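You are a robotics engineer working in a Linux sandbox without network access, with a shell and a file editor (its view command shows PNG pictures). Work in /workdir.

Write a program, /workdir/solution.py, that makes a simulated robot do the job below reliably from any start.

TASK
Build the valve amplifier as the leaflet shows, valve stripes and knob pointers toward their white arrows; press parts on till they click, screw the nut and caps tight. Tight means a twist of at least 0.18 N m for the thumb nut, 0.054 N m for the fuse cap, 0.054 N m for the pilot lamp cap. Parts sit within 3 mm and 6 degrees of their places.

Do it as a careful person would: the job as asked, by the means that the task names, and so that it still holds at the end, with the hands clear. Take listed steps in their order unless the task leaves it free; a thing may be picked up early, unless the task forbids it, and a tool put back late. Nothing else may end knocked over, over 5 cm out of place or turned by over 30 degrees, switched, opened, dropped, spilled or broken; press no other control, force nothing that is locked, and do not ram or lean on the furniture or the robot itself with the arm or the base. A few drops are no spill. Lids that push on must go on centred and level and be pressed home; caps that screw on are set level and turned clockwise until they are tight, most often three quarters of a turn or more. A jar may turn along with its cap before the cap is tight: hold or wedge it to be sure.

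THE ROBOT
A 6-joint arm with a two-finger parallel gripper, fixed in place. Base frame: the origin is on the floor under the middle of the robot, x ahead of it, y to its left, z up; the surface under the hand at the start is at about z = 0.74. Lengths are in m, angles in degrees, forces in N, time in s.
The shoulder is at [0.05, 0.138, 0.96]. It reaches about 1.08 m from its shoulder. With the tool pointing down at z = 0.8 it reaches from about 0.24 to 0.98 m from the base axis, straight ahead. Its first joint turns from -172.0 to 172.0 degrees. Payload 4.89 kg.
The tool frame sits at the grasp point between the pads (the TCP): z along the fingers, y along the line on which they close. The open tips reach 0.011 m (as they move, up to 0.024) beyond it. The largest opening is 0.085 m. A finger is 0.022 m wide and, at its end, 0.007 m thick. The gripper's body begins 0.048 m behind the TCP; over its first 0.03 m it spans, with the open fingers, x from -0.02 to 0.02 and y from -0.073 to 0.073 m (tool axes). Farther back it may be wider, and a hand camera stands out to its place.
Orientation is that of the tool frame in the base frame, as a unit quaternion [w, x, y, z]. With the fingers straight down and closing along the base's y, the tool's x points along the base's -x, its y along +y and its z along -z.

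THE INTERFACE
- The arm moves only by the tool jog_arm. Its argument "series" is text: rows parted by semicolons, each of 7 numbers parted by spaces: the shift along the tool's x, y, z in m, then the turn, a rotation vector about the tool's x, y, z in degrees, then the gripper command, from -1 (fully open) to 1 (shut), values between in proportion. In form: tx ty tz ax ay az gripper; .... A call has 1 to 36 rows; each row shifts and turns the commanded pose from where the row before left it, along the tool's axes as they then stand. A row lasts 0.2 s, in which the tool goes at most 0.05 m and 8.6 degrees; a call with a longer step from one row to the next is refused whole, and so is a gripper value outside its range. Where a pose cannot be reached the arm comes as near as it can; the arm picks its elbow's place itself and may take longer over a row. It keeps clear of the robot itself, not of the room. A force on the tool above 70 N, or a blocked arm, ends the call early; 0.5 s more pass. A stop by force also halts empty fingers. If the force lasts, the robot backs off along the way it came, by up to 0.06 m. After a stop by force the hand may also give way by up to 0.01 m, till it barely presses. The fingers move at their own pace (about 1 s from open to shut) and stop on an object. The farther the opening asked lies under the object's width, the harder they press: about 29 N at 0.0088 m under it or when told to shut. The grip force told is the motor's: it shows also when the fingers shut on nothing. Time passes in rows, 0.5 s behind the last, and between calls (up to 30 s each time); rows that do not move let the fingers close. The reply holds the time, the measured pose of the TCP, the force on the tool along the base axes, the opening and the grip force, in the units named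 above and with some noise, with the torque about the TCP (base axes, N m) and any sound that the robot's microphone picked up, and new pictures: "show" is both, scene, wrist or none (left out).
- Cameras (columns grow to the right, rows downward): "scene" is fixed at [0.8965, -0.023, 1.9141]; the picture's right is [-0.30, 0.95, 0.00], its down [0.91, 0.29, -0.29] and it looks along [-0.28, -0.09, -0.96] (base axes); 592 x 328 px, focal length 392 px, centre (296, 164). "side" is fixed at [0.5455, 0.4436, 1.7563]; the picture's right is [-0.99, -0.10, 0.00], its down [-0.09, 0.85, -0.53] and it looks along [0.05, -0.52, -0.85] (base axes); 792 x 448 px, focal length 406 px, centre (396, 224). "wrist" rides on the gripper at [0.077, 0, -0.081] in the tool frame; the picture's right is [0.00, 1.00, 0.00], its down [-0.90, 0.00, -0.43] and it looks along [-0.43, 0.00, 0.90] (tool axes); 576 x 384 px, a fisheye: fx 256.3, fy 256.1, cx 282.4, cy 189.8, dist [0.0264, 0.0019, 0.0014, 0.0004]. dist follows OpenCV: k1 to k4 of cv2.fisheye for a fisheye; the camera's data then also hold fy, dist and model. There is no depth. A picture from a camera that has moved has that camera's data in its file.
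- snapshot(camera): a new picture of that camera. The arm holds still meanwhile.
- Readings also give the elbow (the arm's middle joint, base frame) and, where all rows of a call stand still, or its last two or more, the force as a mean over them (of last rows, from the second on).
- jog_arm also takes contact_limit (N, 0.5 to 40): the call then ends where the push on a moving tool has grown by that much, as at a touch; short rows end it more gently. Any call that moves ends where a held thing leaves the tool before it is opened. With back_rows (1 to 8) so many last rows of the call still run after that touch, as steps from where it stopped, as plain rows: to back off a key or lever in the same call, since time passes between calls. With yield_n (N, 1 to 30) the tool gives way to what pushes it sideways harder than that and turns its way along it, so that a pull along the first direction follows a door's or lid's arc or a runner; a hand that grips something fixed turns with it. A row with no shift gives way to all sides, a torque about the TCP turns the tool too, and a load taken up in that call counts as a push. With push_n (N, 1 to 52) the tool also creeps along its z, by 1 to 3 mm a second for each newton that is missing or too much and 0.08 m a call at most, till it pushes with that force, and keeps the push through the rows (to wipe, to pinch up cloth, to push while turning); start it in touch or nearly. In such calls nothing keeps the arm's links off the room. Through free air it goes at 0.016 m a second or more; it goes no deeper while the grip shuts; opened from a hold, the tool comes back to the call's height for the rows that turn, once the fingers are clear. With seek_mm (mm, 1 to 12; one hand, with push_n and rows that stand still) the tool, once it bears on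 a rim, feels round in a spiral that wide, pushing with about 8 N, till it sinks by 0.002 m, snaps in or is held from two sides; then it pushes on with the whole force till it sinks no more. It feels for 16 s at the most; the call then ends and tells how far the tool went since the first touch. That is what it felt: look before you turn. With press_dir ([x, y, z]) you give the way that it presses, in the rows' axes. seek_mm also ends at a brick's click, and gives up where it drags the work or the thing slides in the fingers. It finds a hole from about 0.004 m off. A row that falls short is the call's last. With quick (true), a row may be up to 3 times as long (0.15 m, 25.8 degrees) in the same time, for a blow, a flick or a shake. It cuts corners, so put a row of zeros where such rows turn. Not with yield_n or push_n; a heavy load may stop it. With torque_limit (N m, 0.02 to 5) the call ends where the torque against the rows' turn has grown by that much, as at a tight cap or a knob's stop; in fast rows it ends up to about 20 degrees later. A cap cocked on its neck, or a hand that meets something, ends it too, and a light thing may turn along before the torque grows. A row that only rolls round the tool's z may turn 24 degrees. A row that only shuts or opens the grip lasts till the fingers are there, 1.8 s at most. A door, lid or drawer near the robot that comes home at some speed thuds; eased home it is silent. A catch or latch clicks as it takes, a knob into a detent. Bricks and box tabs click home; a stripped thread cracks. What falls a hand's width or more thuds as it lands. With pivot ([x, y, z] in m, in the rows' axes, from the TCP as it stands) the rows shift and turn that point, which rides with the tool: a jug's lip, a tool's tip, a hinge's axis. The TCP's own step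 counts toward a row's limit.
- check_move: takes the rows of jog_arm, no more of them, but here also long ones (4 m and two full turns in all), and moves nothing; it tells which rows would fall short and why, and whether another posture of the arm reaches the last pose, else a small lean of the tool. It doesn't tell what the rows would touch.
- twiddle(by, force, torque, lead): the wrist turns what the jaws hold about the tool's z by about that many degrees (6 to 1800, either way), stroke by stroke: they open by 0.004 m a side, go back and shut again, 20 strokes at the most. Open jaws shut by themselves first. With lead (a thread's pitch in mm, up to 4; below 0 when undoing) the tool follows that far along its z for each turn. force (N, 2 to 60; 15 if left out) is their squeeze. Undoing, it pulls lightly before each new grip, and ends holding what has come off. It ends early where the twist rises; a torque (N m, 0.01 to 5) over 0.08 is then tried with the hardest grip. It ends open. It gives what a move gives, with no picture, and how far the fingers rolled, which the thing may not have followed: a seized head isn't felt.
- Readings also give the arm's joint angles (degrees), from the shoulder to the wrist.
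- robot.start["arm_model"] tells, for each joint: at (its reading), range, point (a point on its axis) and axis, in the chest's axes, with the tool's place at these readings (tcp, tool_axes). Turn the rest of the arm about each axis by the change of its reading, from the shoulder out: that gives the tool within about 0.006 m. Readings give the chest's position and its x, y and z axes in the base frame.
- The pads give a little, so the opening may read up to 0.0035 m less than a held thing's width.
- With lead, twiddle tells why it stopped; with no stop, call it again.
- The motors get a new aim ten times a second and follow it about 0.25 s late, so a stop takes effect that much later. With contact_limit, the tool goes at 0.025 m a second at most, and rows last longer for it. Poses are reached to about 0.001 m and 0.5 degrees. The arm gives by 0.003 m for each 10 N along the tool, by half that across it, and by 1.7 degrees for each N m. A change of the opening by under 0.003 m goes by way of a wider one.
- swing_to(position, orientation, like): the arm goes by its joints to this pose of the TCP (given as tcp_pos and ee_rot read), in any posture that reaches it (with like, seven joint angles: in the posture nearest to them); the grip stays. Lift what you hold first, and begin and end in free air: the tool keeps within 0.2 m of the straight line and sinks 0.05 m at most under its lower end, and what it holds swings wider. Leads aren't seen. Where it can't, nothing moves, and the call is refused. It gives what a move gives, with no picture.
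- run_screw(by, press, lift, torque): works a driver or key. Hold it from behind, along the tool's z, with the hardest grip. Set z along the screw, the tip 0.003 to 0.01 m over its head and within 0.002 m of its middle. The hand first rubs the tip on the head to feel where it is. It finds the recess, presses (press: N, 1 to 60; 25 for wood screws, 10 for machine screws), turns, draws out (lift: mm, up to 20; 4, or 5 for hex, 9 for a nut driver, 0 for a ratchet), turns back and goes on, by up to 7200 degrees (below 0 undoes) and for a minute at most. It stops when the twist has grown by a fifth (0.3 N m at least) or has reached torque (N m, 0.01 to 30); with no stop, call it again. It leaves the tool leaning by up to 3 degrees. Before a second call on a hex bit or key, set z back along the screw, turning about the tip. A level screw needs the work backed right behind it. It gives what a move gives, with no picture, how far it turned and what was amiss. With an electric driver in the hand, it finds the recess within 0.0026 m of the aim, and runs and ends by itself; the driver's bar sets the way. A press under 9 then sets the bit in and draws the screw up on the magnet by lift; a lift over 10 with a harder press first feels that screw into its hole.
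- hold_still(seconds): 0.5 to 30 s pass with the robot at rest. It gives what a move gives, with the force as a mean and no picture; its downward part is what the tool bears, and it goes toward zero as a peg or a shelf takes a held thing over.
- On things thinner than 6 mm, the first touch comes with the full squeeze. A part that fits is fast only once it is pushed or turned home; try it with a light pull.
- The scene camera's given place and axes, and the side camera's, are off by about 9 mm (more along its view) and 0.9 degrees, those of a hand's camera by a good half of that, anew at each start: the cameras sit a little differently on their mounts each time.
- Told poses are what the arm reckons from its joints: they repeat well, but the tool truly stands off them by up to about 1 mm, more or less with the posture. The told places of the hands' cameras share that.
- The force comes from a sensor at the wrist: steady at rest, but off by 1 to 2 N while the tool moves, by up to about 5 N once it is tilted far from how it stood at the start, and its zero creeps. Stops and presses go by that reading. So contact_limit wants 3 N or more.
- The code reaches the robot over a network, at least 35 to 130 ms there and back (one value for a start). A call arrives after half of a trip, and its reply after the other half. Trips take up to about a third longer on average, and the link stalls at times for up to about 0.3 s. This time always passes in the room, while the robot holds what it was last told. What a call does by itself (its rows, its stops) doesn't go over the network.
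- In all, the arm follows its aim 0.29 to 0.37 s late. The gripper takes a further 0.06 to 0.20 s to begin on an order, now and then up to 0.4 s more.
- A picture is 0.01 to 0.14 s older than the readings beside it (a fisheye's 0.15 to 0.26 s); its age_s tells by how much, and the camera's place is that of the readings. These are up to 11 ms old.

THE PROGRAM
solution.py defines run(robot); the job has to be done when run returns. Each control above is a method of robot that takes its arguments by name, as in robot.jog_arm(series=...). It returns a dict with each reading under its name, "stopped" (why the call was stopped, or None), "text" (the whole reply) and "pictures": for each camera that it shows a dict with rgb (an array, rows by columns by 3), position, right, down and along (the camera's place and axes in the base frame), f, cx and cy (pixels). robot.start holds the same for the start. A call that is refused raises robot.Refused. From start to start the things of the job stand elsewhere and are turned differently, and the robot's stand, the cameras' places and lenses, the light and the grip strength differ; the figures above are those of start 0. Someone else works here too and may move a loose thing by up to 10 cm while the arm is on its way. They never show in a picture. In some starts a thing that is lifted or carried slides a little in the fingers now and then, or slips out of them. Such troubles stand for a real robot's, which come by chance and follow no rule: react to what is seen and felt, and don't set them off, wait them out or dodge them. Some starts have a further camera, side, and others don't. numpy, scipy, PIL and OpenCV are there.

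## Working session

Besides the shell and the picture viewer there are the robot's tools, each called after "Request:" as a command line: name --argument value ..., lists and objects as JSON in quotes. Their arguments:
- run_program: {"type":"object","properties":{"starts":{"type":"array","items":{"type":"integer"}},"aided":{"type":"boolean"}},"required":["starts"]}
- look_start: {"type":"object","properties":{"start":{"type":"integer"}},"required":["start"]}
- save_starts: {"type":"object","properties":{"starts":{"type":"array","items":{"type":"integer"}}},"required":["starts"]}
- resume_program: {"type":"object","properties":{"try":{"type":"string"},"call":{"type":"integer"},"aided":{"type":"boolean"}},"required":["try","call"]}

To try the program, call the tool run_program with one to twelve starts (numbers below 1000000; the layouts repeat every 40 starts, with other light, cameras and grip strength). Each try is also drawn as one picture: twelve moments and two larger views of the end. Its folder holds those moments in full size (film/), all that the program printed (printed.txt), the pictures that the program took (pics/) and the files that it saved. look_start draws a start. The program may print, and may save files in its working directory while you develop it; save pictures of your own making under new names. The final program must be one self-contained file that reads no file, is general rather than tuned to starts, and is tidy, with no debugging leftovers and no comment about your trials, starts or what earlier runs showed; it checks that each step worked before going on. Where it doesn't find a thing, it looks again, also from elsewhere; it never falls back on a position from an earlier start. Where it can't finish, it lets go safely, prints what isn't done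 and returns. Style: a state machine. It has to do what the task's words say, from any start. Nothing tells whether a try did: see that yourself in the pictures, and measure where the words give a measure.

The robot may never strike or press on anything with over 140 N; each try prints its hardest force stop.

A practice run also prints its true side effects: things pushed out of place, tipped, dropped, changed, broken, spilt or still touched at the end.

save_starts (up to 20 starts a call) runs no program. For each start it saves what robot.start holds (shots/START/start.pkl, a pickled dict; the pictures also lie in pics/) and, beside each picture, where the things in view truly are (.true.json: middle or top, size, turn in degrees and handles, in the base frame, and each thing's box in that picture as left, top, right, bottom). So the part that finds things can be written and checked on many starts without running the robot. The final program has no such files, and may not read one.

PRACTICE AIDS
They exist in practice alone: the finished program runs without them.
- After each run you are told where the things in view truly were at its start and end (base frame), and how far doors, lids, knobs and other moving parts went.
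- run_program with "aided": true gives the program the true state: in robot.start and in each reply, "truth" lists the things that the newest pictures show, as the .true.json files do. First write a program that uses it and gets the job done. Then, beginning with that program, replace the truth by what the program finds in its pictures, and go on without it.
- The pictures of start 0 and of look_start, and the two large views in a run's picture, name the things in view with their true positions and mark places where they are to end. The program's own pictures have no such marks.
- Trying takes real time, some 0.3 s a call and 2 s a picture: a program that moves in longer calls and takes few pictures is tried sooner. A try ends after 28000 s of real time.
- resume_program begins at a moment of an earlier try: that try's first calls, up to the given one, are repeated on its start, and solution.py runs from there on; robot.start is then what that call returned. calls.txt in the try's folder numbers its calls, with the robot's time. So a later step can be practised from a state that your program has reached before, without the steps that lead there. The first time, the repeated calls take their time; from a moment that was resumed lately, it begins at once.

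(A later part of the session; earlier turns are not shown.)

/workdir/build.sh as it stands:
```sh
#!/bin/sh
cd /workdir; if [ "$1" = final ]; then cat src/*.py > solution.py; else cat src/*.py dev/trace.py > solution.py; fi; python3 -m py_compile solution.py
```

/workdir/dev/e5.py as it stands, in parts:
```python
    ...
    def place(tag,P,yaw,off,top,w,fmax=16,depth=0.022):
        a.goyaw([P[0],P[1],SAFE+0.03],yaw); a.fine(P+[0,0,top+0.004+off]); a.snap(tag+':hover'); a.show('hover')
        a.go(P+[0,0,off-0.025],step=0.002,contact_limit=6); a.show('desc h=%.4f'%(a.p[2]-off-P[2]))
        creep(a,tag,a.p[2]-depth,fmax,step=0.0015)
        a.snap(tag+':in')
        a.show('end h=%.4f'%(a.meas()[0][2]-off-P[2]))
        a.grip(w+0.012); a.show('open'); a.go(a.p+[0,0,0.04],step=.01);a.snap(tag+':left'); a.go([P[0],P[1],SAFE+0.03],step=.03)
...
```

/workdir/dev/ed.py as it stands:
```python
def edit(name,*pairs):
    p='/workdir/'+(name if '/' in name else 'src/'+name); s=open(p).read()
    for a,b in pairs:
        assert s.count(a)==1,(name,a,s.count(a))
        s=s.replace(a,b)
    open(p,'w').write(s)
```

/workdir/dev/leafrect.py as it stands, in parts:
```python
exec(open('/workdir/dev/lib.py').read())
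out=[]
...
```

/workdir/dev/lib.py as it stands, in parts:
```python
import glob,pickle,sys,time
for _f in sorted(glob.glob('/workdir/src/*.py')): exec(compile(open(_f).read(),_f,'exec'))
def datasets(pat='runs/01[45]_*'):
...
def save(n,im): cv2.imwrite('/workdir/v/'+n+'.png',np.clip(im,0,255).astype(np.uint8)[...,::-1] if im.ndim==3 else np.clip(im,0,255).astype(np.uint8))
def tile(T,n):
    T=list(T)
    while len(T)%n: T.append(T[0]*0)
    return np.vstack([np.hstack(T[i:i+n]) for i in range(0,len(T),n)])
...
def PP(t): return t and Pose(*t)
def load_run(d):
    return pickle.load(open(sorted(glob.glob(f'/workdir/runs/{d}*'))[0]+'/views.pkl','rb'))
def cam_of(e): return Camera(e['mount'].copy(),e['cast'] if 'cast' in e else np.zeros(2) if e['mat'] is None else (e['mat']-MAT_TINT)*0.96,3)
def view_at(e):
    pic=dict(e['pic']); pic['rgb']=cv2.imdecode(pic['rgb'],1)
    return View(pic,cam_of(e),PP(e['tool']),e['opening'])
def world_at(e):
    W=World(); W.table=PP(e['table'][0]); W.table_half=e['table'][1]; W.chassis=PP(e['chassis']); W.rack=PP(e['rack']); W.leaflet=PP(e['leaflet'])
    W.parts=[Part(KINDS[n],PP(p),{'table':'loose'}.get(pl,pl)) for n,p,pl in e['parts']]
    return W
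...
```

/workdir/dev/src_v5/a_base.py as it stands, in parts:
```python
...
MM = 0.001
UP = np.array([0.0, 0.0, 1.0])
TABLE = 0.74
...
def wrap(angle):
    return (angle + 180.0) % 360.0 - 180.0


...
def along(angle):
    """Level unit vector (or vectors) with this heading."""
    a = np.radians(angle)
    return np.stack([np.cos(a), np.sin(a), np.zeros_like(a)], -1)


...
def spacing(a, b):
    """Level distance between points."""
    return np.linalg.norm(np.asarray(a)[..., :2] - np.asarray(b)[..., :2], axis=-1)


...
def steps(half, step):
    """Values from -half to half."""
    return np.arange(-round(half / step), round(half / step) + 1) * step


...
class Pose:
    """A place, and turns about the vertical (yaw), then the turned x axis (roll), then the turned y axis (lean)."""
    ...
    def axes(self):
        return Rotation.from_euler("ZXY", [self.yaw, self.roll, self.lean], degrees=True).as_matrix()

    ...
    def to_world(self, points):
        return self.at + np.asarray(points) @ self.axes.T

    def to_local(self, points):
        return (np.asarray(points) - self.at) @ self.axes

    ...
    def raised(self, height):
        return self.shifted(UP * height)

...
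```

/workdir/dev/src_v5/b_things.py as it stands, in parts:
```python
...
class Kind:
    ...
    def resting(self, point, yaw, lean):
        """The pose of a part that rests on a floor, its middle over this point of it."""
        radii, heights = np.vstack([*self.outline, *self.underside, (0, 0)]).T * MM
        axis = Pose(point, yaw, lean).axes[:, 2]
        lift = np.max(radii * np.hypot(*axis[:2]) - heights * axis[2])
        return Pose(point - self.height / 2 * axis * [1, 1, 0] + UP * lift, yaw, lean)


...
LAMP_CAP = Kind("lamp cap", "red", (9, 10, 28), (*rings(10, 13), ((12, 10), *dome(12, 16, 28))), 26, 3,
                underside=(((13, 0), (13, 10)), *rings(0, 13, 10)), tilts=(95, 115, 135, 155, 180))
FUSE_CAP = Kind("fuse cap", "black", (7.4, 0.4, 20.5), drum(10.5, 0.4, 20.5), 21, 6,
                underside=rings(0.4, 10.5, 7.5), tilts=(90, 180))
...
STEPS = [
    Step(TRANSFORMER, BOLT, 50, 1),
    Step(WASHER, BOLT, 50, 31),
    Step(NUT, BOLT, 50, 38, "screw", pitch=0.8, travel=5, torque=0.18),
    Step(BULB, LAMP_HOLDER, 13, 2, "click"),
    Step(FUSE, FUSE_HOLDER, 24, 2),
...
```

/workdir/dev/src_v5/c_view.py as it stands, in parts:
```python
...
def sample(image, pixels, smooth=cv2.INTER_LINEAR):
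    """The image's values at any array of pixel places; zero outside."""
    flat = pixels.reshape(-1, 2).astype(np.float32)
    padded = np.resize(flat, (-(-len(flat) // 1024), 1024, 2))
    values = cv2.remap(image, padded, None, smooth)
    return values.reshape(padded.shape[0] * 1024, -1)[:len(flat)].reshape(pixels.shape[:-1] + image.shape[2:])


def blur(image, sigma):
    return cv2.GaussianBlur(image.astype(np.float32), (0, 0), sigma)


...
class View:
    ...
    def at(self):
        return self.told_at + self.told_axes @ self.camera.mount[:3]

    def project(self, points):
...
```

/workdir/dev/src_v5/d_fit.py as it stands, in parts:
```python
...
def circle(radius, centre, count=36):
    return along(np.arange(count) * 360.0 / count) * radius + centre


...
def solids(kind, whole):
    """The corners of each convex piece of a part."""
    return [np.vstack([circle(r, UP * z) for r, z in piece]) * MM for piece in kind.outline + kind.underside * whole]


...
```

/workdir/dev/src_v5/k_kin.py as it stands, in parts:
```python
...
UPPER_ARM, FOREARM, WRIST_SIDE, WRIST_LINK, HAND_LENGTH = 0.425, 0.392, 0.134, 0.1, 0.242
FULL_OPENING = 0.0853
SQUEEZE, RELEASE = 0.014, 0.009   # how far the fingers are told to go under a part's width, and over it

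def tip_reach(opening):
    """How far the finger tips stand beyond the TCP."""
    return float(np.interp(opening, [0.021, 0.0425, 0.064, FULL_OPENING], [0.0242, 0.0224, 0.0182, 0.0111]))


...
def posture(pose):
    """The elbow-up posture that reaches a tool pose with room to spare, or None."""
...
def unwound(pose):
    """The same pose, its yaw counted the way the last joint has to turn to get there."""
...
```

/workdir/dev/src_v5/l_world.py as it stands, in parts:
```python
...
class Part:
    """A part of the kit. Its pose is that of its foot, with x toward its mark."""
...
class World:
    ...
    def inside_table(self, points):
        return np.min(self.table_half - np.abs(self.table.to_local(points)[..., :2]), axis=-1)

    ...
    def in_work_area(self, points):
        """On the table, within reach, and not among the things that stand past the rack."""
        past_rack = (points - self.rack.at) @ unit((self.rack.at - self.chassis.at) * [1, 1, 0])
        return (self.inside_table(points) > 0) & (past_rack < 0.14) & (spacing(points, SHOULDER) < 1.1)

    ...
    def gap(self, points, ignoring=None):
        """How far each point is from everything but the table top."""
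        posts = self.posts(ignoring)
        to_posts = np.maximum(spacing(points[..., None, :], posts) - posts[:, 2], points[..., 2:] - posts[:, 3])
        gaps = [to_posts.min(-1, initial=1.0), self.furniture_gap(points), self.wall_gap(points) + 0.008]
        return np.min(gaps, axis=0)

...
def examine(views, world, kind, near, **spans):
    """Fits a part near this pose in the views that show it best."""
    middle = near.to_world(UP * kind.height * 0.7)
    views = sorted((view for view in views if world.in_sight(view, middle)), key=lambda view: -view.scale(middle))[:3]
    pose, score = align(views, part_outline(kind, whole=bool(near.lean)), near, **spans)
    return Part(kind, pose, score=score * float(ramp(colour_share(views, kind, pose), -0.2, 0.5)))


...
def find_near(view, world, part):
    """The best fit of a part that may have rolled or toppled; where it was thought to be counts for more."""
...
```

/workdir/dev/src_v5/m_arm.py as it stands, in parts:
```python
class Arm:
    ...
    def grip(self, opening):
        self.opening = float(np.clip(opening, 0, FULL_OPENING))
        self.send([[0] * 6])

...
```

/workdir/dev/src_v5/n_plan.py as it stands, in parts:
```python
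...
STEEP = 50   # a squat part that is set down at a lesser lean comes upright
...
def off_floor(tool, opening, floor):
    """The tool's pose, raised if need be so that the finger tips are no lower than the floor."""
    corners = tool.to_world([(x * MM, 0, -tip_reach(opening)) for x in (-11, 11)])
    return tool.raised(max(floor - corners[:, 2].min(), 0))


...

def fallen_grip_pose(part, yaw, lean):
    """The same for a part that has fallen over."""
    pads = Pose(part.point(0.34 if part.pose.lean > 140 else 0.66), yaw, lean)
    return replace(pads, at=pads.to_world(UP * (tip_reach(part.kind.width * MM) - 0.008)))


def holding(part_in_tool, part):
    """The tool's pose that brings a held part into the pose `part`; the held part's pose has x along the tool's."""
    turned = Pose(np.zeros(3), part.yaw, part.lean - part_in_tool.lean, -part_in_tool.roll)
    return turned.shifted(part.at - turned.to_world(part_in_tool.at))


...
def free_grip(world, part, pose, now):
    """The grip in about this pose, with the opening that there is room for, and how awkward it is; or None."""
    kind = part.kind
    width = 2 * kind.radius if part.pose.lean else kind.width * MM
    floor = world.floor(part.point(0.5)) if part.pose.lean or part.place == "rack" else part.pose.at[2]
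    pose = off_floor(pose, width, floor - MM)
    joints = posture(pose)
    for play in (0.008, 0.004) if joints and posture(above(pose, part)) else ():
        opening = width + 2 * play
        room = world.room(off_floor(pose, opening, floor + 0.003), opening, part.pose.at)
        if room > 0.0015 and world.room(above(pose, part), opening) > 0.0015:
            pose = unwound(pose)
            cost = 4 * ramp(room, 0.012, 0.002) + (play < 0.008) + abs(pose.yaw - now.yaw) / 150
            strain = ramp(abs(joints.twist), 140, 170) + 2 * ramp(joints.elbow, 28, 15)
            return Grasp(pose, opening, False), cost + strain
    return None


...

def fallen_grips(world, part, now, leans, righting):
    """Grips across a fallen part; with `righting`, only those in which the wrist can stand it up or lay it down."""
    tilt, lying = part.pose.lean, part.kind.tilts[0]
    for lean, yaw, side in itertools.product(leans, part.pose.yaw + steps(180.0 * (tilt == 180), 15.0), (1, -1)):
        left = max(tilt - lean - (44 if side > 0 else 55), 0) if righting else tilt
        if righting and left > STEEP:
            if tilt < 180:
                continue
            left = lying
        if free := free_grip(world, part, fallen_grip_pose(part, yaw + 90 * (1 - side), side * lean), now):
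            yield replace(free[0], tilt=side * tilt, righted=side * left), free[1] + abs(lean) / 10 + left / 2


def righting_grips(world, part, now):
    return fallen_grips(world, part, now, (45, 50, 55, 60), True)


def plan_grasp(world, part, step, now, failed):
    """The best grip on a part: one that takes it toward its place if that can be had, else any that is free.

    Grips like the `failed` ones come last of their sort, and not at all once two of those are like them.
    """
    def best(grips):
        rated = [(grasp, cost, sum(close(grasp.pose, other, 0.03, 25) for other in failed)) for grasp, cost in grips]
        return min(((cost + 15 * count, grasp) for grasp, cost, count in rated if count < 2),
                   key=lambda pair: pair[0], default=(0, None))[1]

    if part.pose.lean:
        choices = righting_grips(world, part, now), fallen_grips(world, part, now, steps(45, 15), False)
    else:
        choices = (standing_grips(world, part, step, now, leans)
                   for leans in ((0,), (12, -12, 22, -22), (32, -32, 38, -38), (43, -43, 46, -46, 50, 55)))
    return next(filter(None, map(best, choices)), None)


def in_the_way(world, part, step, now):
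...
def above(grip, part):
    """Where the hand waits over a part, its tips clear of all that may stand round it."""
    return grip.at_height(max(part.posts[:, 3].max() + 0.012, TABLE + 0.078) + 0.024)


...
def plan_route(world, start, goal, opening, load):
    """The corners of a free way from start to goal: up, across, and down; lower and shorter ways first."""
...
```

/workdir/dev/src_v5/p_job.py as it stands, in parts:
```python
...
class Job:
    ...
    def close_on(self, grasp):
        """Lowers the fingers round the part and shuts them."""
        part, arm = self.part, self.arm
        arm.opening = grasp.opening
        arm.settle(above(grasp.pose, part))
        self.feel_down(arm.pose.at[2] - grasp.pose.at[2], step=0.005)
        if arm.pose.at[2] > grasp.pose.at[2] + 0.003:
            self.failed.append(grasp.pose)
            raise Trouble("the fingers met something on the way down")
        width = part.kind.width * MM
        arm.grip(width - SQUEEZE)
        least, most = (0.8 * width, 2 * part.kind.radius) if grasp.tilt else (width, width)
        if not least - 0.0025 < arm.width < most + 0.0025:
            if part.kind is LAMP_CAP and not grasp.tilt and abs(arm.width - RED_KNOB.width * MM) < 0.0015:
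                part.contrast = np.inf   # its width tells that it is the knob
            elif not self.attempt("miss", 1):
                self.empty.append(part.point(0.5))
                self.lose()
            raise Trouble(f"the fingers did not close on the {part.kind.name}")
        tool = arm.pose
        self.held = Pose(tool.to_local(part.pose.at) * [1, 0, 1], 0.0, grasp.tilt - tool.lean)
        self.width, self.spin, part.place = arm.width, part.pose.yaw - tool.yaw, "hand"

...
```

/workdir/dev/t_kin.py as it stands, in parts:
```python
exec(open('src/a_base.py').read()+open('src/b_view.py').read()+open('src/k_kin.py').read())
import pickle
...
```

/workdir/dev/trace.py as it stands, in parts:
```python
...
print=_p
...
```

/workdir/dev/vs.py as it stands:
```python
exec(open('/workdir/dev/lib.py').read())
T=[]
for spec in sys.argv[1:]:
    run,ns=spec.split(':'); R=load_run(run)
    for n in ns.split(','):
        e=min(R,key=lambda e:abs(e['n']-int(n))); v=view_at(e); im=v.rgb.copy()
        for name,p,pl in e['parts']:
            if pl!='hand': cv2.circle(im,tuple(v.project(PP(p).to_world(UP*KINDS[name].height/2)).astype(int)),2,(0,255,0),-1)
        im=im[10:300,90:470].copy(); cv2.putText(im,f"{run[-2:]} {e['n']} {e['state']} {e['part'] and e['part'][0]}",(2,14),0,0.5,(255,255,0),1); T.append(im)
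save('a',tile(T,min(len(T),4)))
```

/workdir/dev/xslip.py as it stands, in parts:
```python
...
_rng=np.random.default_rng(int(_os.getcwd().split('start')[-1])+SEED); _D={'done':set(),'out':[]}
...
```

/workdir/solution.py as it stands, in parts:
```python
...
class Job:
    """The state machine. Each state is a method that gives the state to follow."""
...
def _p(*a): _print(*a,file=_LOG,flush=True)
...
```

```bash
cd /workdir && cat > dev/corner.py <<'E'
import sys,glob
SRC=sys.argv[1]
exec(open('/workdir/dev/lib.py').read().replace('/workdir/src/',SRC+'/'))
rng=np.random.default_rng(1); res={}; t0=time.time(); fails=[]
runs=sorted(glob.glob('/workdir/runs/03[12]_*'))
for d in runs:
    R=pickle.load(open(d+'/views.pkl','rb'))
    for si in (2,6,8,12,18):
        es=[e for e in R if e['step']==si and e['state']=='aim']
        if not es: continue
        e=es[0]; W=world_at(e); W.parts=[p for p in W.parts if p.place!='hand']; k=STEPS[si].kind
        for where in ('side','side','top'):
            for _ in range(5000):
                pt=W.chassis.at+np.r_[rng.uniform(-.4,.4,2),0]; pt[2]=W.floor(pt)
                if (pt[2]>TABLE+.03)!=(where=='top') or not W.in_work_area(pt) or W.inside_table(pt)<.02: continue
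                p=Part(k,k.resting(pt,rng.uniform(-180,180),k.tilts[0]),fallen=True)
                pts=p.pose.to_world(np.vstack(solids(k,True)))
                g=W.gap(pts[pts[:,2]>pt[2]+.003]).min()
                if g>0.0005 and (where=='top' or g<0.03): break
            W.parts.append(p); t=time.time()
            g_=plan_grasp(W,p,STEPS[si],PP(e['tool']),()); W.parts.pop()
            res.setdefault((k.name,where),[]).append((g_ is not None,time.time()-t))
            if g_ is None: fails.append((d[-7:],k.name,where,round(g*1e3),np.round(W.chassis.to_local(p.point(.5))[:2]*1e3),round(wrap(p.pose.yaw-W.chassis.yaw))))
for k,v in res.items(): v=np.array(v); print(k,f'{v[:,0].sum():.0f}/{len(v)} max {v[:,1].max():.1f}s')
if len(sys.argv)>2:
    for f in fails: print(*f)
E
cat > /tmp/e.py <<'E'
exec(open('/workdir/dev/ed.py').read())
edit('n_plan.py',
('''def fallen_grip_pose(part, yaw, lean):
    """The same for a part that has fallen over."""
    pads = Pose(part.point(0.34 if part.pose.lean > 140 else 0.66), yaw, lean)
    return replace(pads, at=pads.to_world(UP * (tip_reach(part.kind.width * MM) - 0.008)))
''','''def fallen_grip_pose(kind, point, yaw, lean):
    """The same for gripping a part that has fallen over, at this point."""
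    pads = Pose(point, yaw, lean)
    return replace(pads, at=pads.to_world(UP * (tip_reach(kind.width * MM) - 0.008)))


def breadth(part, tool):
    """How wide a part may be between the pads of a tool in this pose."""
    kind, skew = part.kind, np.arcsin(min(abs(part.pose.axes[:, 2] @ tool.axes[:, 1]), 1))
    if not part.pose.lean:
        return kind.width * MM
    return min(2 * kind.radius * np.cos(skew) + kind.height * np.sin(skew),
               2 * kind.radius / np.cos(skew) + FINGER_WIDTH * np.tan(skew))
'''),
('''    kind = part.kind
    width = 2 * kind.radius if part.pose.lean else kind.width * MM
    floor = world.floor(part.point(0.5)) if part.pose.lean or part.place == "rack" else part.pose.at[2]
    pose = off_floor(pose, width, floor - MM)
    joints = posture(pose)
    for play in (0.008, 0.004) if joints and posture(above(pose, part)) else ():
        opening = width + 2 * play
        room = world.room(off_floor(pose, opening, floor + 0.003), opening, part.pose.at)
        if room > 0.0015 and world.room(above(pose, part), opening) > 0.0015:
''','''    floor = world.floor(part.point(0.5)) if part.pose.lean or part.place == "rack" else part.pose.at[2]
    pose = off_floor(pose, part.kind.width * MM, floor - MM)
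    joints = posture(pose)
    for play in (0.008, 0.004) if joints and posture(above(pose, part)) else ():
        opening = breadth(part, pose) + 2 * play
        room = world.room(off_floor(pose, opening, floor + 0.003), opening, part.pose.at)
        if opening < FULL_OPENING and room > 0.0015 and world.room(above(pose, part), opening) > 0.0015:
'''),
('''def fallen_grips(world, part, now, leans, righting):
    """Grips across a fallen part; with `righting`, only those in which the wrist can stand it up or lay it down."""
    tilt, lying = part.pose.lean, part.kind.tilts[0]
    for lean, yaw, side in itertools.product(leans, part.pose.yaw + steps(180.0 * (tilt == 180), 15.0), (1, -1)):
        left = max(tilt - lean - (44 if side > 0 else 55), 0) if righting else tilt
        if righting and left > STEEP:
            if tilt < 180:
                continue
            left = lying
        if free := free_grip(world, part, fallen_grip_pose(part, yaw + 90 * (1 - side), side * lean), now):
            yield replace(free[0], tilt=side * tilt, righted=side * left), free[1] + abs(lean) / 10 + left / 2


def righting_grips(world, part, now):
    return fallen_grips(world, part, now, (45, 50, 55, 60), True)
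''','''def righting_grips(world, part, now):
    """Grips across a fallen part, in which the wrist can stand it up or, if it is on its head, lay it down."""
    kind, tilt = part.kind, part.pose.lean
    point, yaws = part.point(0.34 if tilt > 140 else 0.66), part.pose.yaw + steps(180.0 * (tilt == 180), 15.0)
    for lean, yaw, side in itertools.product((45, 50, 55, 60), yaws, (1, -1)):
        left = max(tilt - lean - (44 if side > 0 else 55), 0)
        if left > STEEP:
            if tilt < 180:
                continue
            left = kind.tilts[0]
        if free := free_grip(world, part, fallen_grip_pose(kind, point, yaw + 90 * (1 - side), side * lean), now):
            yield replace(free[0], tilt=side * tilt, righted=side * left), free[1] + lean / 10 + left / 2


def rescue_grips(world, part, now, skews):
    """Grips that only take a fallen part to a better place. They may be askew to it, or beside its middle."""
    for lean, skew, side, shift in itertools.product(steps(45, 15), skews, (1, -1), (0, 1, -1)):
        yaw, tilt = part.pose.yaw + skew + 90 * (1 - side), side * part.pose.lean
        pose = fallen_grip_pose(part.kind, part.point(0.5) + along(yaw) * shift * 0.007, yaw, lean)
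        if free := free_grip(world, part, pose, now):
            yield replace(free[0], tilt=tilt, righted=tilt), free[1] + abs(lean) / 10 + abs(skew) / 30 + abs(shift)
'''),
('''        choices = righting_grips(world, part, now), fallen_grips(world, part, now, steps(45, 15), False)
''','''        endwise = (90, 75, -75, 60, -60) if part.kind.mark != "stripe" else ()   # not on a valve's pins
        choices = (righting_grips(world, part, now),
                   *(rescue_grips(world, part, now, skews) for skews in ((0,), (15, -15, 30, -30, 45, -45, *endwise))))
'''))
edit('k_kin.py',('FULL_OPENING = 0.0853\n','FULL_OPENING, FINGER_WIDTH = 0.0853, 0.022\n'))
edit('p_job.py',('''        width = part.kind.width * MM
        arm.grip(width - SQUEEZE)
        least, most = (0.8 * width, 2 * part.kind.radius) if grasp.tilt else (width, width)
''','''        most = breadth(part, grasp.pose)
        least = 0.8 * min(part.kind.width * MM, part.kind.height) if grasp.tilt else most
        arm.grip(least - SQUEEZE)
'''))
E
python3 /tmp/e.py && (python3 dev/corner.py /workdir/dev/src_v5 > /tmp/c5.txt & python3 dev/corner.py /workdir/src f > /tmp/c6.txt; wait); paste /tmp/c5.txt <(head -10 /tmp/c6.txt | sed 's/.*) //'); tail -n +11 /tmp/c6.txt | cut -c6- | awk '{printf "%s; ", $0}' | cut -c1-3500
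```

```text
('thumb nut', 'side') 18/32 max 0.1s	28/32 max 3.4s
('thumb nut', 'top') 11/16 max 0.2s	16/16 max 3.3s
('fuse cap', 'side') 15/32 max 0.2s	26/32 max 3.4s
('fuse cap', 'top') 11/16 max 0.1s	16/16 max 3.0s
('cream knob', 'side') 15/32 max 0.1s	26/32 max 3.6s
('cream knob', 'top') 12/16 max 0.2s	16/16 max 3.1s
('capacitor', 'side') 17/30 max 0.2s	29/30 max 3.3s
('capacitor', 'top') 9/15 max 0.2s	15/15 max 3.4s
('shield', 'side') 22/30 max 0.1s	29/30 max 2.8s
('shield', 'top') 4/15 max 0.2s	15/15 max 3.7s
56 thumb nut side 5 [-296.  277.] -133; 56 capacitor side 21 [164. 381.] -180; 61 cream knob side 17 [-158.  366.] -122; 62 fuse cap side 3 [-91. 375.] -18; 64 cream knob side 12 [ 409. -295.] -7; 66 fuse cap side 29 [271. 340.] 54; 66 fuse cap side 26 [320. 330.] 110; 66 cream knob side 12 [305. 321.] 38; 66 cream knob side 15 [-30. 368.] -77; 68 cream knob side 1 [-190.  330.] -60; 69 thumb nut side 20 [ -7. 397.] 51; 69 shield side 5 [269. 205.] 174; 70 fuse cap side 3 [-397.  -60.] -71; 73 cream knob side 9 [-185.   65.] -107; 75 thumb nut side 4 [-383. -103.] 131; 75 thumb nut side 14 [-120.  339.] 18; 75 fuse cap side 27 [-54. 355.] 154; 75 fuse cap side 19 [305. 348.] -82; 
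```

```bash
cd /workdir && cat > dev/xskew.py <<'E'
_plan=plan_grasp; _SK={}; _DONE=set()
def plan_grasp(world,part,step,now,failed):
    key=len(_ST['job'].todo)
    if part.pose.lean%180 and key not in _DONE and not failed:
        sk=_SK.setdefault(key,int(_rng.choice([30,-45,45]+[90,90,-75,60]*(part.kind.mark!='stripe'))))
        g=min(rescue_grips(world,part,now,(sk,)),key=lambda p:p[1],default=None)
        if g: return g[0]
    return _plan(world,part,step,now,failed)
_pick=Job.pick
def pick(self):
    key=len(self.todo)
    if self.grasp.tilt and key in _SK and key not in _DONE:
        _DONE.add(key); _D['cur']=_D.get('cur','')+f'/sk{_SK[key]}'; _p('   SKEW',_SK[key],self.part.kind.name)
    return _pick(self)
Job.pick=pick
E
./build.sh && python3 - <<'E'
import textwrap
s=open('/workdir/solution.py').read()
x='SEED=5; PROB=1.0\n'+open('/workdir/dev/xslip.py').read()+open('/workdir/dev/xskew.py').read()
s+="\nimport os as _os\nif int(_os.getcwd().split('start')[-1]) not in (73,):\n"+textwrap.indent(x,'    ')
open('/workdir/solution.py','w').write(s)
E
python3 -m py_compile solution.py && echo ok
```

```text
ok
```

Request:
run_program --starts '[73,57,61,72]' --aided true

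```text
start 73: the program ran to its end; ended at 1133 s after 404 calls; force stops 0; side effects: none; picture: runs/033_start73/film.png
truly, at the start (base frame, m): amplifier chassis middle [0.534, -0.075, 0.793], turned 1.0 degrees; ring transformer middle [0.557, -0.311, 0.755], turned 75.0 degrees; clamping washer middle [0.551, 0.238, 0.773], turned -100.0 degrees; fuse middle [0.539, 0.175, 0.768], turned -100.0 degrees; rectifier valve middle [0.562, 0.301, 0.802], turned -80.0 degrees; power valve middle [0.618, 0.226, 0.794], turned -115.0 degrees; power valve middle [0.629, 0.289, 0.794], turned -70.0 degrees; small valve middle [0.595, 0.1, 0.783], turned -125.0 degrees; small valve middle [0.528, 0.112, 0.783], turned -90.0 degrees; valve shield middle [0.82, -0.629, 0.772], turned 100.0 degrees; valve shield middle [0.676, -0.511, 0.772], turned -163.0 degrees; can capacitor middle [0.538, -0.222, 0.765], turned 136.0 degrees; can capacitor middle [0.614, -0.499, 0.765], turned 101.0 degrees; red knob middle [0.428, -0.211, 0.75], turned -174.0 degrees; cream knob middle [0.717, -0.321, 0.75], turned -170.0 degrees; cream knob middle [0.582, -0.386, 0.75], turned 160.0 degrees
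truly, at the end (base frame, m): amplifier chassis middle [0.533, -0.075, 0.793], turned 2.0 degrees; ring transformer middle [0.417, -0.02, 0.812], turned 75.0 degrees; clamping washer middle [0.416, -0.02, 0.828], turned -133.0 degrees; fuse middle [0.404, -0.093, 0.814], turned -115.0 degrees; rectifier valve middle [0.497, -0.01, 0.84], turned 1.0 degrees; power valve middle [0.572, -0.008, 0.832], turned 2.0 degrees; power valve middle [0.647, -0.006, 0.832], turned 1.0 degrees; small valve middle [0.657, -0.074, 0.821], turned 1.0 degrees; small valve middle [0.589, -0.075, 0.821], turned 1.0 degrees; valve shield middle [0.657, -0.074, 0.829], turned 101.0 degrees; valve shield middle [0.589, -0.075, 0.829], turned -163.0 degrees; can capacitor middle [0.465, -0.081, 0.821], turned 151.0 degrees; can capacitor middle [0.525, -0.077, 0.821], turned 101.0 degrees; red knob middle [0.48, -0.144, 0.81], turned 1.0 degrees; cream knob middle [0.6, -0.141, 0.81], turned 1.0 degrees; cream knob middle [0.54, -0.143, 0.81], turned 2.0 degrees
left 0 [] 19search; 19set_down

start 57: the program ran to its end; ended at 2105 s after 880 calls; force stops 0; side effects: none; picture: runs/033_start57/film.png
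truly, at the start (base frame, m): amplifier chassis middle [0.509, -0.117, 0.793], turned 0.0 degrees; ring transformer middle [0.568, -0.571, 0.755], turned 125.0 degrees; clamping washer middle [0.463, 0.191, 0.773], turned -98.0 degrees; fuse middle [0.454, 0.128, 0.768], turned -98.0 degrees; rectifier valve middle [0.472, 0.255, 0.802], turned -78.0 degrees; power valve middle [0.53, 0.182, 0.794], turned -113.0 degrees; power valve middle [0.539, 0.245, 0.794], turned -68.0 degrees; small valve middle [0.512, 0.055, 0.783], turned -123.0 degrees; small valve middle [0.445, 0.065, 0.783], turned -88.0 degrees; valve shield middle [0.486, -0.306, 0.772], turned -159.0 degrees; valve shield middle [0.724, -0.405, 0.772], turned -79.0 degrees; can capacitor middle [0.688, -0.689, 0.765], turned -112.0 degrees; can capacitor middle [0.656, -0.269, 0.765], turned 80.0 degrees; red knob middle [0.517, -0.372, 0.75], turned -34.0 degrees; cream knob middle [0.578, -0.314, 0.75], turned 51.0 degrees; cream knob middle [0.79, -0.48, 0.75], turned -13.0 degrees
truly, at the end (base frame, m): amplifier chassis middle [0.508, -0.116, 0.793], turned 0.0 degrees; ring transformer middle [0.488, -0.306, 0.755], turned 107.0 degrees; clamping washer middle [0.463, 0.191, 0.773], turned -98.0 degrees; fuse middle [0.455, 0.129, 0.768], turned -142.0 degrees; rectifier valve middle [0.461, 0.105, 0.781], turned -91.0 degrees; power valve middle [0.549, -0.05, 0.832], turned -1.0 degrees; power valve middle [0.624, -0.051, 0.832], turned 0.0 degrees; small valve middle [0.565, -0.118, 0.822], turned -5.0 degrees; small valve middle [0.595, -0.072, 0.811], turned -109.0 degrees; valve shield middle [0.512, -0.358, 0.772], turned -155.0 degrees; valve shield middle [0.564, -0.118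, 0.829], turned -17.0 degrees; can capacitor middle [0.507, -0.348, 0.83], turned -124.0 degrees; can capacitor middle [0.44, -0.119, 0.821], turned 61.0 degrees; red knob middle [0.522, -0.389, 0.75], turned -52.0 degrees; cream knob middle [0.513, -0.184, 0.81], turned 0.0 degrees; cream knob middle [0.573, -0.184, 0.81], turned 1.0 degrees
0tran:? FAIL, 3bulb:? ok, 4fuse:0z28 FAIL, 5lamp:? ok, 6fuse:? ok, 7nodrop FAIL, 8crea:0z71 ok, 9crea:0z10 ok, 10blac:? ok, /sk30 ok, 12capa:? FAIL, 13rect:85z41 FAIL, 14powe:91z15/sk30 ok, 15powe:0z54 ok, 16smal:95z71 ok, 17nodrop FAIL, 18shie:90z20 ok, /sk-75 FAIL
left 0 []

start 61: the program ran to its end; ended at 2284 s after 965 calls; force stops 0; side effects: none; picture: runs/033_start61/film.png
truly, at the start (base frame, m): amplifier chassis middle [0.631, -0.122, 0.793], turned -92.0 degrees; ring transformer middle [0.602, -0.459, 0.755], turned -102.0 degrees; clamping washer middle [0.629, 0.247, 0.773], turned -92.0 degrees; fuse middle [0.626, 0.183, 0.768], turned -92.0 degrees; rectifier valve middle [0.631, 0.311, 0.802], turned -72.0 degrees; power valve middle [0.697, 0.245, 0.794], turned -107.0 degrees; power valve middle [0.699, 0.309, 0.794], turned -62.0 degrees; small valve middle [0.692, 0.117, 0.783], turned -117.0 degrees; small valve middle [0.624, 0.119, 0.783], turned -82.0 degrees; valve shield middle [0.687, -0.38, 0.772], turned -89.0 degrees; valve shield middle [0.592, -0.563, 0.772], turned 159.0 degrees; can capacitor middle [0.466, -0.301, 0.765], turned 40.0 degrees; can capacitor middle [0.683, -0.584, 0.765], turned 44.0 degrees; red knob middle [0.808, -0.527, 0.75], turned -20.0 degrees; cream knob middle [0.527, -0.356, 0.75], turned -62.0 degrees; cream knob middle [0.377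, -0.593, 0.75], turned -39.0 degrees
truly, at the end (base frame, m): amplifier chassis middle [0.63, -0.122, 0.793], turned -92.0 degrees; ring transformer middle [0.692, -0.009, 0.812], turned -120.0 degrees; clamping washer middle [0.668, 0.065, 0.741], turned -67.0 degrees; rectifier valve middle [0.631, 0.311, 0.802], turned -78.0 degrees; power valve middle [0.695, -0.164, 0.832], turned -91.0 degrees; power valve middle [0.693, -0.239, 0.832], turned -92.0 degrees; small valve middle [0.625, -0.246, 0.821], turned -91.0 degrees; small valve middle [0.627, -0.178, 0.821], turned -92.0 degrees; valve shield middle [0.627, -0.178, 0.829], turned -95.0 degrees; valve shield middle [0.625, -0.246, 0.829], turned 140.0 degrees; can capacitor middle [0.628, -0.054, 0.821], turned 159.0 degrees; can capacitor middle [0.629, -0.114, 0.821], turned 51.0 degrees; red knob middle [0.564, -0.065, 0.81], turned -93.0 degrees; cream knob middle [0.562, -0.125, 0.81], turned -91.0 degrees; cream knob middle [0.56, -0.185, 0.81], turned -92.0 degrees; black knob middle [0.559, -0.245, 0.81], turned -92.0 degrees
0tran:0z15 ok, 1wash:0z1 FAIL, 3bulb:? FAIL, 4fuse:0z16/sk90 FAIL, 5lamp:?/sk90 FAIL, 6fuse:?/sk90 ok, 7red :0z10 ok, 8crea:0z71 ok, 9crea:0z10 ok, 10blac:95z12/sk90 ok, 11capa:90z15/sk45 ok, 12capa:0z82 ok, 13rect:0z62 FAIL, 14powe:0z106 ok, 15powe:91z15/sk45 ok, 16smal:93z15/sk45 ok, 17smal:0z82 ok, 18shie:? ok, 19shie:90z20/sk-45 ok
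left 0 []

start 72: the program ran to its end; ended at 3491 s after 1308 calls; force stops 0; side effects: none; picture: runs/033_start72/film.png
truly, at the start (base frame, m): amplifier chassis middle [0.629, -0.071, 0.793], turned -88.0 degrees; ring transformer middle [0.382, -0.22, 0.755], turned 173.0 degrees; clamping washer middle [0.471, 0.268, 0.773], turned -70.0 degrees; fuse middle [0.493, 0.208, 0.768], turned -70.0 degrees; rectifier valve middle [0.449, 0.328, 0.802], turned -50.0 degrees; power valve middle [0.535, 0.291, 0.794], turned -85.0 degrees; power valve middle [0.513, 0.351, 0.794], turned -40.0 degrees; small valve middle [0.578, 0.17, 0.783], turned -95.0 degrees; small valve middle [0.514, 0.147, 0.783], turned -60.0 degrees; valve shield middle [0.547, -0.463, 0.772], turned -86.0 degrees; valve shield middle [0.769, -0.421, 0.772], turned 33.0 degrees; can capacitor middle [0.501, -0.531, 0.765], turned -66.0 degrees; can capacitor middle [0.597, -0.536, 0.765], turned -176.0 degrees; red knob middle [0.366, -0.423, 0.75], turned 59.0 degrees; cream knob middle [0.453, -0.021, 0.75], turned 132.0 degrees; cream knob middle [0.481, -0.132, 0.75], turned -23.0 degrees
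truly, at the end (base frame, m): amplifier chassis middle [0.628, -0.071, 0.793], turned -88.0 degrees; ring transformer middle [0.681, 0.047, 0.812], turned 95.0 degrees; clamping washer middle [0.604, 0.126, 0.741], turned -75.0 degrees; fuse middle [0.544, 0.143, 0.778], turned -83.0 degrees; rectifier valve middle [0.663, -0.065, 0.815], turned -20.0 degrees; power valve middle [0.67, -0.318, 0.786], turned -87.0 degrees; power valve middle [0.699, -0.183, 0.832], turned -88.0 degrees; small valve middle [0.631, -0.195, 0.821], turned -87.0 degrees; small valve middle [0.628, -0.127, 0.821], turned -88.0 degrees; valve shield middle [0.628, -0.127, 0.829], turned -165.0 degrees; valve shield middle [0.631, -0.195, 0.829], turned 32.0 degrees; can capacitor middle [0.621, -0.003, 0.821], turned 71.0 degrees; can capacitor middle [0.626, -0.063, 0.821], turned 134.0 degrees; red knob middle [0.558, -0.019, 0.81], turned -88.0 degrees; cream knob middle [0.56, -0.079, 0.81], turned -87.0 degrees; cream knob middle [0.563, -0.139, 0.81], turned -88.0 degrees
0tran:4z73 ok, 1wash:0z1 FAIL, 3bulb:?/sk45 ok, 4fuse:0z38 FAIL, 5lamp:? ok, 6fuse:?/sk90 FAIL, 7red :95z12/sk-45 ok, 8crea:95z68/sk90 ok, 9crea:0z10 ok, 10blac:? ok, 11capa:90z71/sk-75 ok, 12capa:90z15/sk90 ok, 13rect:85z75 FAIL, 14powe:0z54 FAIL, 15powe:85z75/sk30 ok, 16smal:94z71/sk-45 ok, 17smal:95z71/sk45 ok, 18shie:0z32 ok, 19shie:? ok
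left 0 []
```

```bash
cd /workdir; cat dev/seg.py; N=46 python3 dev/seg.py 033_start57 0 | cut -c1-190; echo; N=22 python3 dev/seg.py 033_start57 7 | cut -c1-190
```

```text
import sys,re,glob
run=sys.argv[1]; L=open(glob.glob(f'/workdir/runs/{run}')[0]+'/trace.txt').read().splitlines()
for step in sys.argv[2:]:
    on=False; out=[]
    for l in L:
        if l[:1].isdigit():
            on=l.split()[0]==step
            if on:
                m=re.search(r' (\w+) #(\d+) .*?at(\[.*?\]) y(\S+) l(\S+)(.*)',l); s=m[1]
                p=re.search(r'part(\[.*?\]) s(\S+)',l)
                out.append(s[:6]+m[2]+(p[1].replace('0.','.')+p[2][1:] if p and s=='approach' else f'(y{m[4]} l{m[5]})' if s in('pick',) else ''))
        elif on and ('TROUBLE' in l or 'DROPPED' in l or 'GIVEUP' in l):
            m=re.search(r"'centre': (\[.*?\])",l)
            out.append('<'+(' '.join(l.split()[1:3])+(m[1] if m else '') if 'DROPPED' in l else l.strip().replace('TROUBLE ','')[:45])+'>')
    s=' '.join(o for o in out if not o.startswith('recove') and 'test drop' not in o); s=re.sub(r'(search\d+ )(search\d+ )+',lambda m:m[1][:-1]+f'x{m[0].count("search")} ',s)
    print(run,step,':',s[:int(__import__('os').environ.get('N',900))])
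033_start57 0 : survey0 calibr13 take_s29 approa29[.568 -.569 

033_start57 7 : search200x9 finish216 
```

```bash
cd /workdir && N=1500 python3 dev/seg.py 033_start57 0 12; N=1200 python3 dev/seg.py 033_start61 5;  N=1200 python3 dev/seg.py 033_start72 6
```

```text
033_start57 0 : survey0 calibr13 take_s29 approa29[.568 -.569 .740].82 pick31(y79 l-0) aim35 <0tran:? None> search40x9 finish56 <GIVEUP>
033_start57 12 : approa374[.688 -.688 .740].62 pick376(y-97 l-22) set_do380 approa387[.515 -.520 .740].76 pick389(y-97 l-0) aim394 <12capa:? None> search399x3 approa405[.495 -.435 .755].22 search407x6 finish417 <GIVEUP>
033_start61 5 : approa217[.414 -.520 .740].65 pick219(y69 l0) aim225 <5lamp:? None> search230 approa232[.508 -.307 .763].50 pick234(y-13 l-15) set_do240 approa247[.398 -.229 .763].37 approa249[.405 -.219 .766].42 approa251[.405 -.219 .763].39 approa253[.404 -.219 .766].43 pick255(y54 l0) set_do261 <there is no free place for it> set_do261 <there is no free place for it> set_do261 <there is no free place for it> set_do261 <there is no free place for it> set_do261 <there is no free place for it> set_do261 <there is no free place for it> set_do261 <there is no free place for it> set_do261 <there is no free place for it> set_do261 <there is no free place for it> set_do261 <there is no free place for it> finish261 <GIVEUP>
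033_start72 6 : approa274[.593 -.382 .740].74 pick276(y50 l-0) aim280 <6fuse:? None> search285 approa287[.633 -.281 .750].64 pick289(y67 l0) set_do293 approa300[.639 -.311 .750].51 approa303[.649 -.314 .750].52 pick305(y-21 l0) set_do309 approa315[.644 -.316 .750].69 pick317(y22 l-45) set_do323 approa330[.630 -.330 .740].86 pick332(y-67 l0) aim336 insert338 withdr347 aim348 aim350 insert352 withdr361 aim362 insert364 withdr371 aim372 insert374 withdr383 aim384 insert386 withdr395 aim396 insert398 withdr407 finish407 <GIVEUP>
```

```bash
cd /workdir && python3 dev/vs.py 033_start57:42,405 033_start61:232,253 033_start72:332,348,362,384
```

```text
(no output)
```

View /workdir/v/a.png

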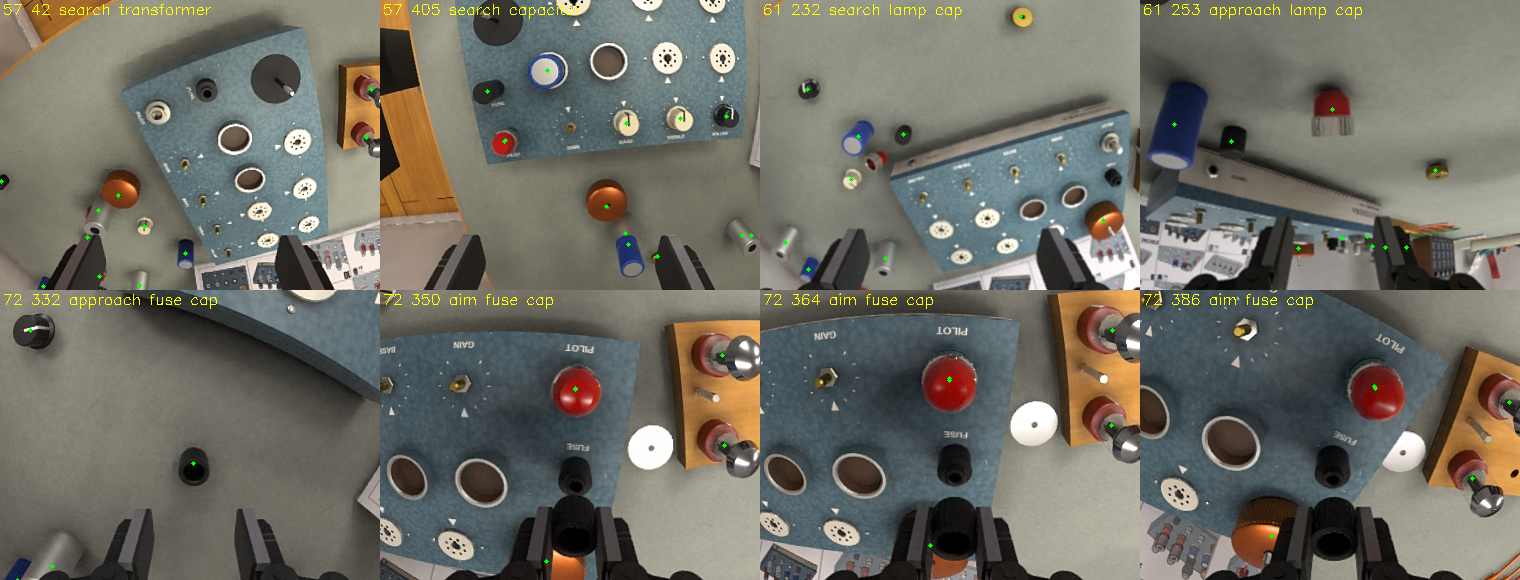

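```bash
cd /workdir && grep -n -A3 '^5 .*#\(253\|255\|261\) ' runs/033_start61/trace.txt | cut -c1-150 | head -12; python3 - <<'E'
exec(open('/workdir/dev/lib.py').read())
R=load_run('033_start61')
for e in R:
    if e['n'] in(247,249,251,253,255): print(e['n'],np.round(e['part'][1][0],3),np.round(e['part'][1][1:]))
e=[e for e in R if e['n']==255][0]; W=world_at(e); v=view_at(e)
p=[q for q in W.parts if q.kind is LAMP_CAP][0]; s=find_near(v,W,p); p.pose=s.pose; print(s.pose,s.score)
g=plan_grasp(W,p,STEPS[5],v.tool,()); print(g)
print([(q.kind.name,np.round(q.pose.at,3)) for q in W.loose if spacing(q.pose.at,p.pose.at)<0.1])
p.place='hand'; held=Pose(g.pose.to_local(p.pose.at)*[1,0,1],0.0,g.tilt-g.pose.lean)
for spot in ([0.6,-0.45,TABLE],[0.5,-0.5,TABLE]):
  for turn in steps(180.,45.):
    place=p.kind.resting(np.array(spot),g.pose.yaw+turn,g.righted); tool=off_floor(unwound(holding(held,place)),0.026,TABLE+.002)
    after=Part(p.kind,Pose(place.at,place.yaw+180.0*(place.lean<0),abs(place.lean)))
    shell=np.vstack([circle(p.kind.radius,UP*z,10) for z in np.linspace(0,p.kind.height,3)])
    print(turn,round(W.room(tool,0.035),3),plan_route(W,g.pose.raised(.03),tool.raised(.08),0.026,held.to_world(shell)) is not None,any(righting_grips(W,after,tool)),end='; ')
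E
```

```text
169:5 lamp cap approach #253 t623 r591 at[0.389 -0.237 0.842] y47 l-45 w42.0 part[0.404 -0.219 0.766] s0.43
170:5 lamp cap pick #255 t630 r600 at[0.401 -0.224 0.842] y54 l0 w42.0 part[0.403 -0.220 0.766] s0.35
171-      settle n3 e[-0.6 -0.1 -0.4] -0.2 -0.0
172-      down 72.0 went[0.3 -0.3 -72.0]
173:5 lamp cap set_down #261 t644 r610 at[0.399 -0.225 0.799] y57 l0 w25.6 h0.2 held[6.4 -0.0 -3.1]
174-   TROUBLE there is no free place for it
175:5 lamp cap recover #261 t644 r651 at[0.399 -0.225 0.799] y57 l0 w25.6 h0.2 held[6.4 -0.0 -3.1]
176:5 lamp cap set_down #261 t644 r651 at[0.399 -0.225 0.799] y57 l0 w25.6 h0.2 held[6.4 -0.0 -3.1]
177-   TROUBLE there is no free place for it
178:5 lamp cap recover #261 t644 r688 at[0.399 -0.225 0.799] y57 l0 w25.6 h0.2 held[6.4 -0.0 -3.1]
179:5 lamp cap set_down #261 t644 r688 at[0.399 -0.225 0.799] y57 l0 w25.6 h0.2 held[6.4 -0.0 -3.1]
180-   TROUBLE there is no free place for it
249 [ 0.398 -0.229  0.763] [216. 135.   0.]
251 [ 0.405 -0.219  0.766] [238. 155.   0.]
253 [ 0.405 -0.219  0.763] [227. 135.   0.]
255 [ 0.404 -0.219  0.766] [234. 155.   0.]Traceback (most recent call last):
  File "<stdin>", line 6, in <module>
  File "/workdir/src/l_world.py", line 248, in find_near
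    fits = find_fallen(view, world.without(part), part.kind, part.point(0.5), 0.07)
  File "/workdir/src/l_world.py", line 218, in find_fallen
    free &= (floor > TABLE) | (world.clutter(plan.points[..., :2]) < 0.5)
                               ~~~~~~~~~~~~~^^^^^^^^^^^^^^^^^^^^^^
TypeError: 'NoneType' object is not callable
```

```bash
cd /workdir && cat > dev/hollow.py <<'E'
exec(open('/workdir/dev/lib.py').read())
import os
T=[]; up=[]
def hol(v,pose,z):
    L=np.log(blur(v.rgb[...,1],0.6)+8)
    f=lambda r:np.median(sample(L,v.project(pose.to_world(np.vstack([circle(q,UP*z,16) for q in r])*MM))))
    return f([8.8,9.3])-f([2,4,5.5]), np.exp(f([8.8,9.3]))-8
for d in sorted(glob.glob('/workdir/runs/0[23]*')):
    if not os.path.exists(d+'/views.pkl'): continue
    R=pickle.load(open(d+'/views.pkl','rb'))
    if 'parts' not in R[-1]: continue
    es=[e for e in R if e['step']==6 and e['state']=='approach' and e['part'] and e['part'][0]=='fuse cap']
    dropped=any(e['step']==6 and e['part'] and e['part'][2]=='lost' for e in R)
    for i,e in enumerate(es):
        v=view_at(e); W=world_at(e); pose=PP(e['part'][1])
        if i==0 and not pose.lean:
            s=examine([v],W,FUSE_CAP,pose,x=.008,y=.008)
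            if s.score>.4: up.append(hol(v,s.pose,20.5))
        elif dropped:
            s=examine([v],W,FUSE_CAP,pose,x=.008,y=.008,yaw=15 if pose.lean%180 else 0)
            c=v.project(s.point(.5)).astype(int); im=cv2.resize(cv2.getRectSubPix(v.rgb,(50,50),(c[0]-.5,c[1]-.5)),None,fx=3,fy=3,interpolation=cv2.INTER_CUBIC)
            im=(255*(im/255.)**0.55).astype(np.uint8)
            eye=s.pose.to_local(v.at); z=20.5 if eye[2]>0.01 else 0.4; face=abs(eye[2]-z*MM)/np.linalg.norm(eye)
            cv2.putText(im,f"{d[-10:-8]}/{d[-2:]} {e['n']} l{pose.lean:.0f}",(2,12),0,0.4,(255,255,0),1); cv2.putText(im,f"{'top' if z>5 else 'foot'} {face:.1f} {hol(v,s.pose,z)[0]:.2f}",(2,144),0,0.45,(255,255,0),1); T.append(im)
up=np.array(up); print(len(up),np.round(np.sort(up[:,0]),2),np.round(np.percentile(up[:,1],[0,50,100])))
save('a',tile(T[-24:],8))
E
python3 dev/hollow.py
```

```text
80 [-0.09 -0.09 -0.06 -0.06 -0.06 -0.05 -0.05 -0.05 -0.04 -0.04 -0.03 -0.03
 -0.03 -0.03 -0.03 -0.03 -0.02 -0.02 -0.02 -0.02 -0.02 -0.02 -0.02 -0.02
 -0.01 -0.01 -0.01 -0.01 -0.   -0.   -0.   -0.   -0.   -0.   -0.    0.
  0.    0.    0.    0.    0.    0.01  0.01  0.01  0.01  0.01  0.01  0.01
  0.01  0.01  0.02  0.02  0.02  0.03  0.03  0.03  0.03  0.03  0.03  0.03
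  0.03  0.04  0.04  0.04  0.04  0.04  0.04  0.04  0.05  0.05  0.05  0.06
  0.06  0.07  0.09  0.09  0.09  0.1   0.1   0.1 ] [21. 32. 74.]
```

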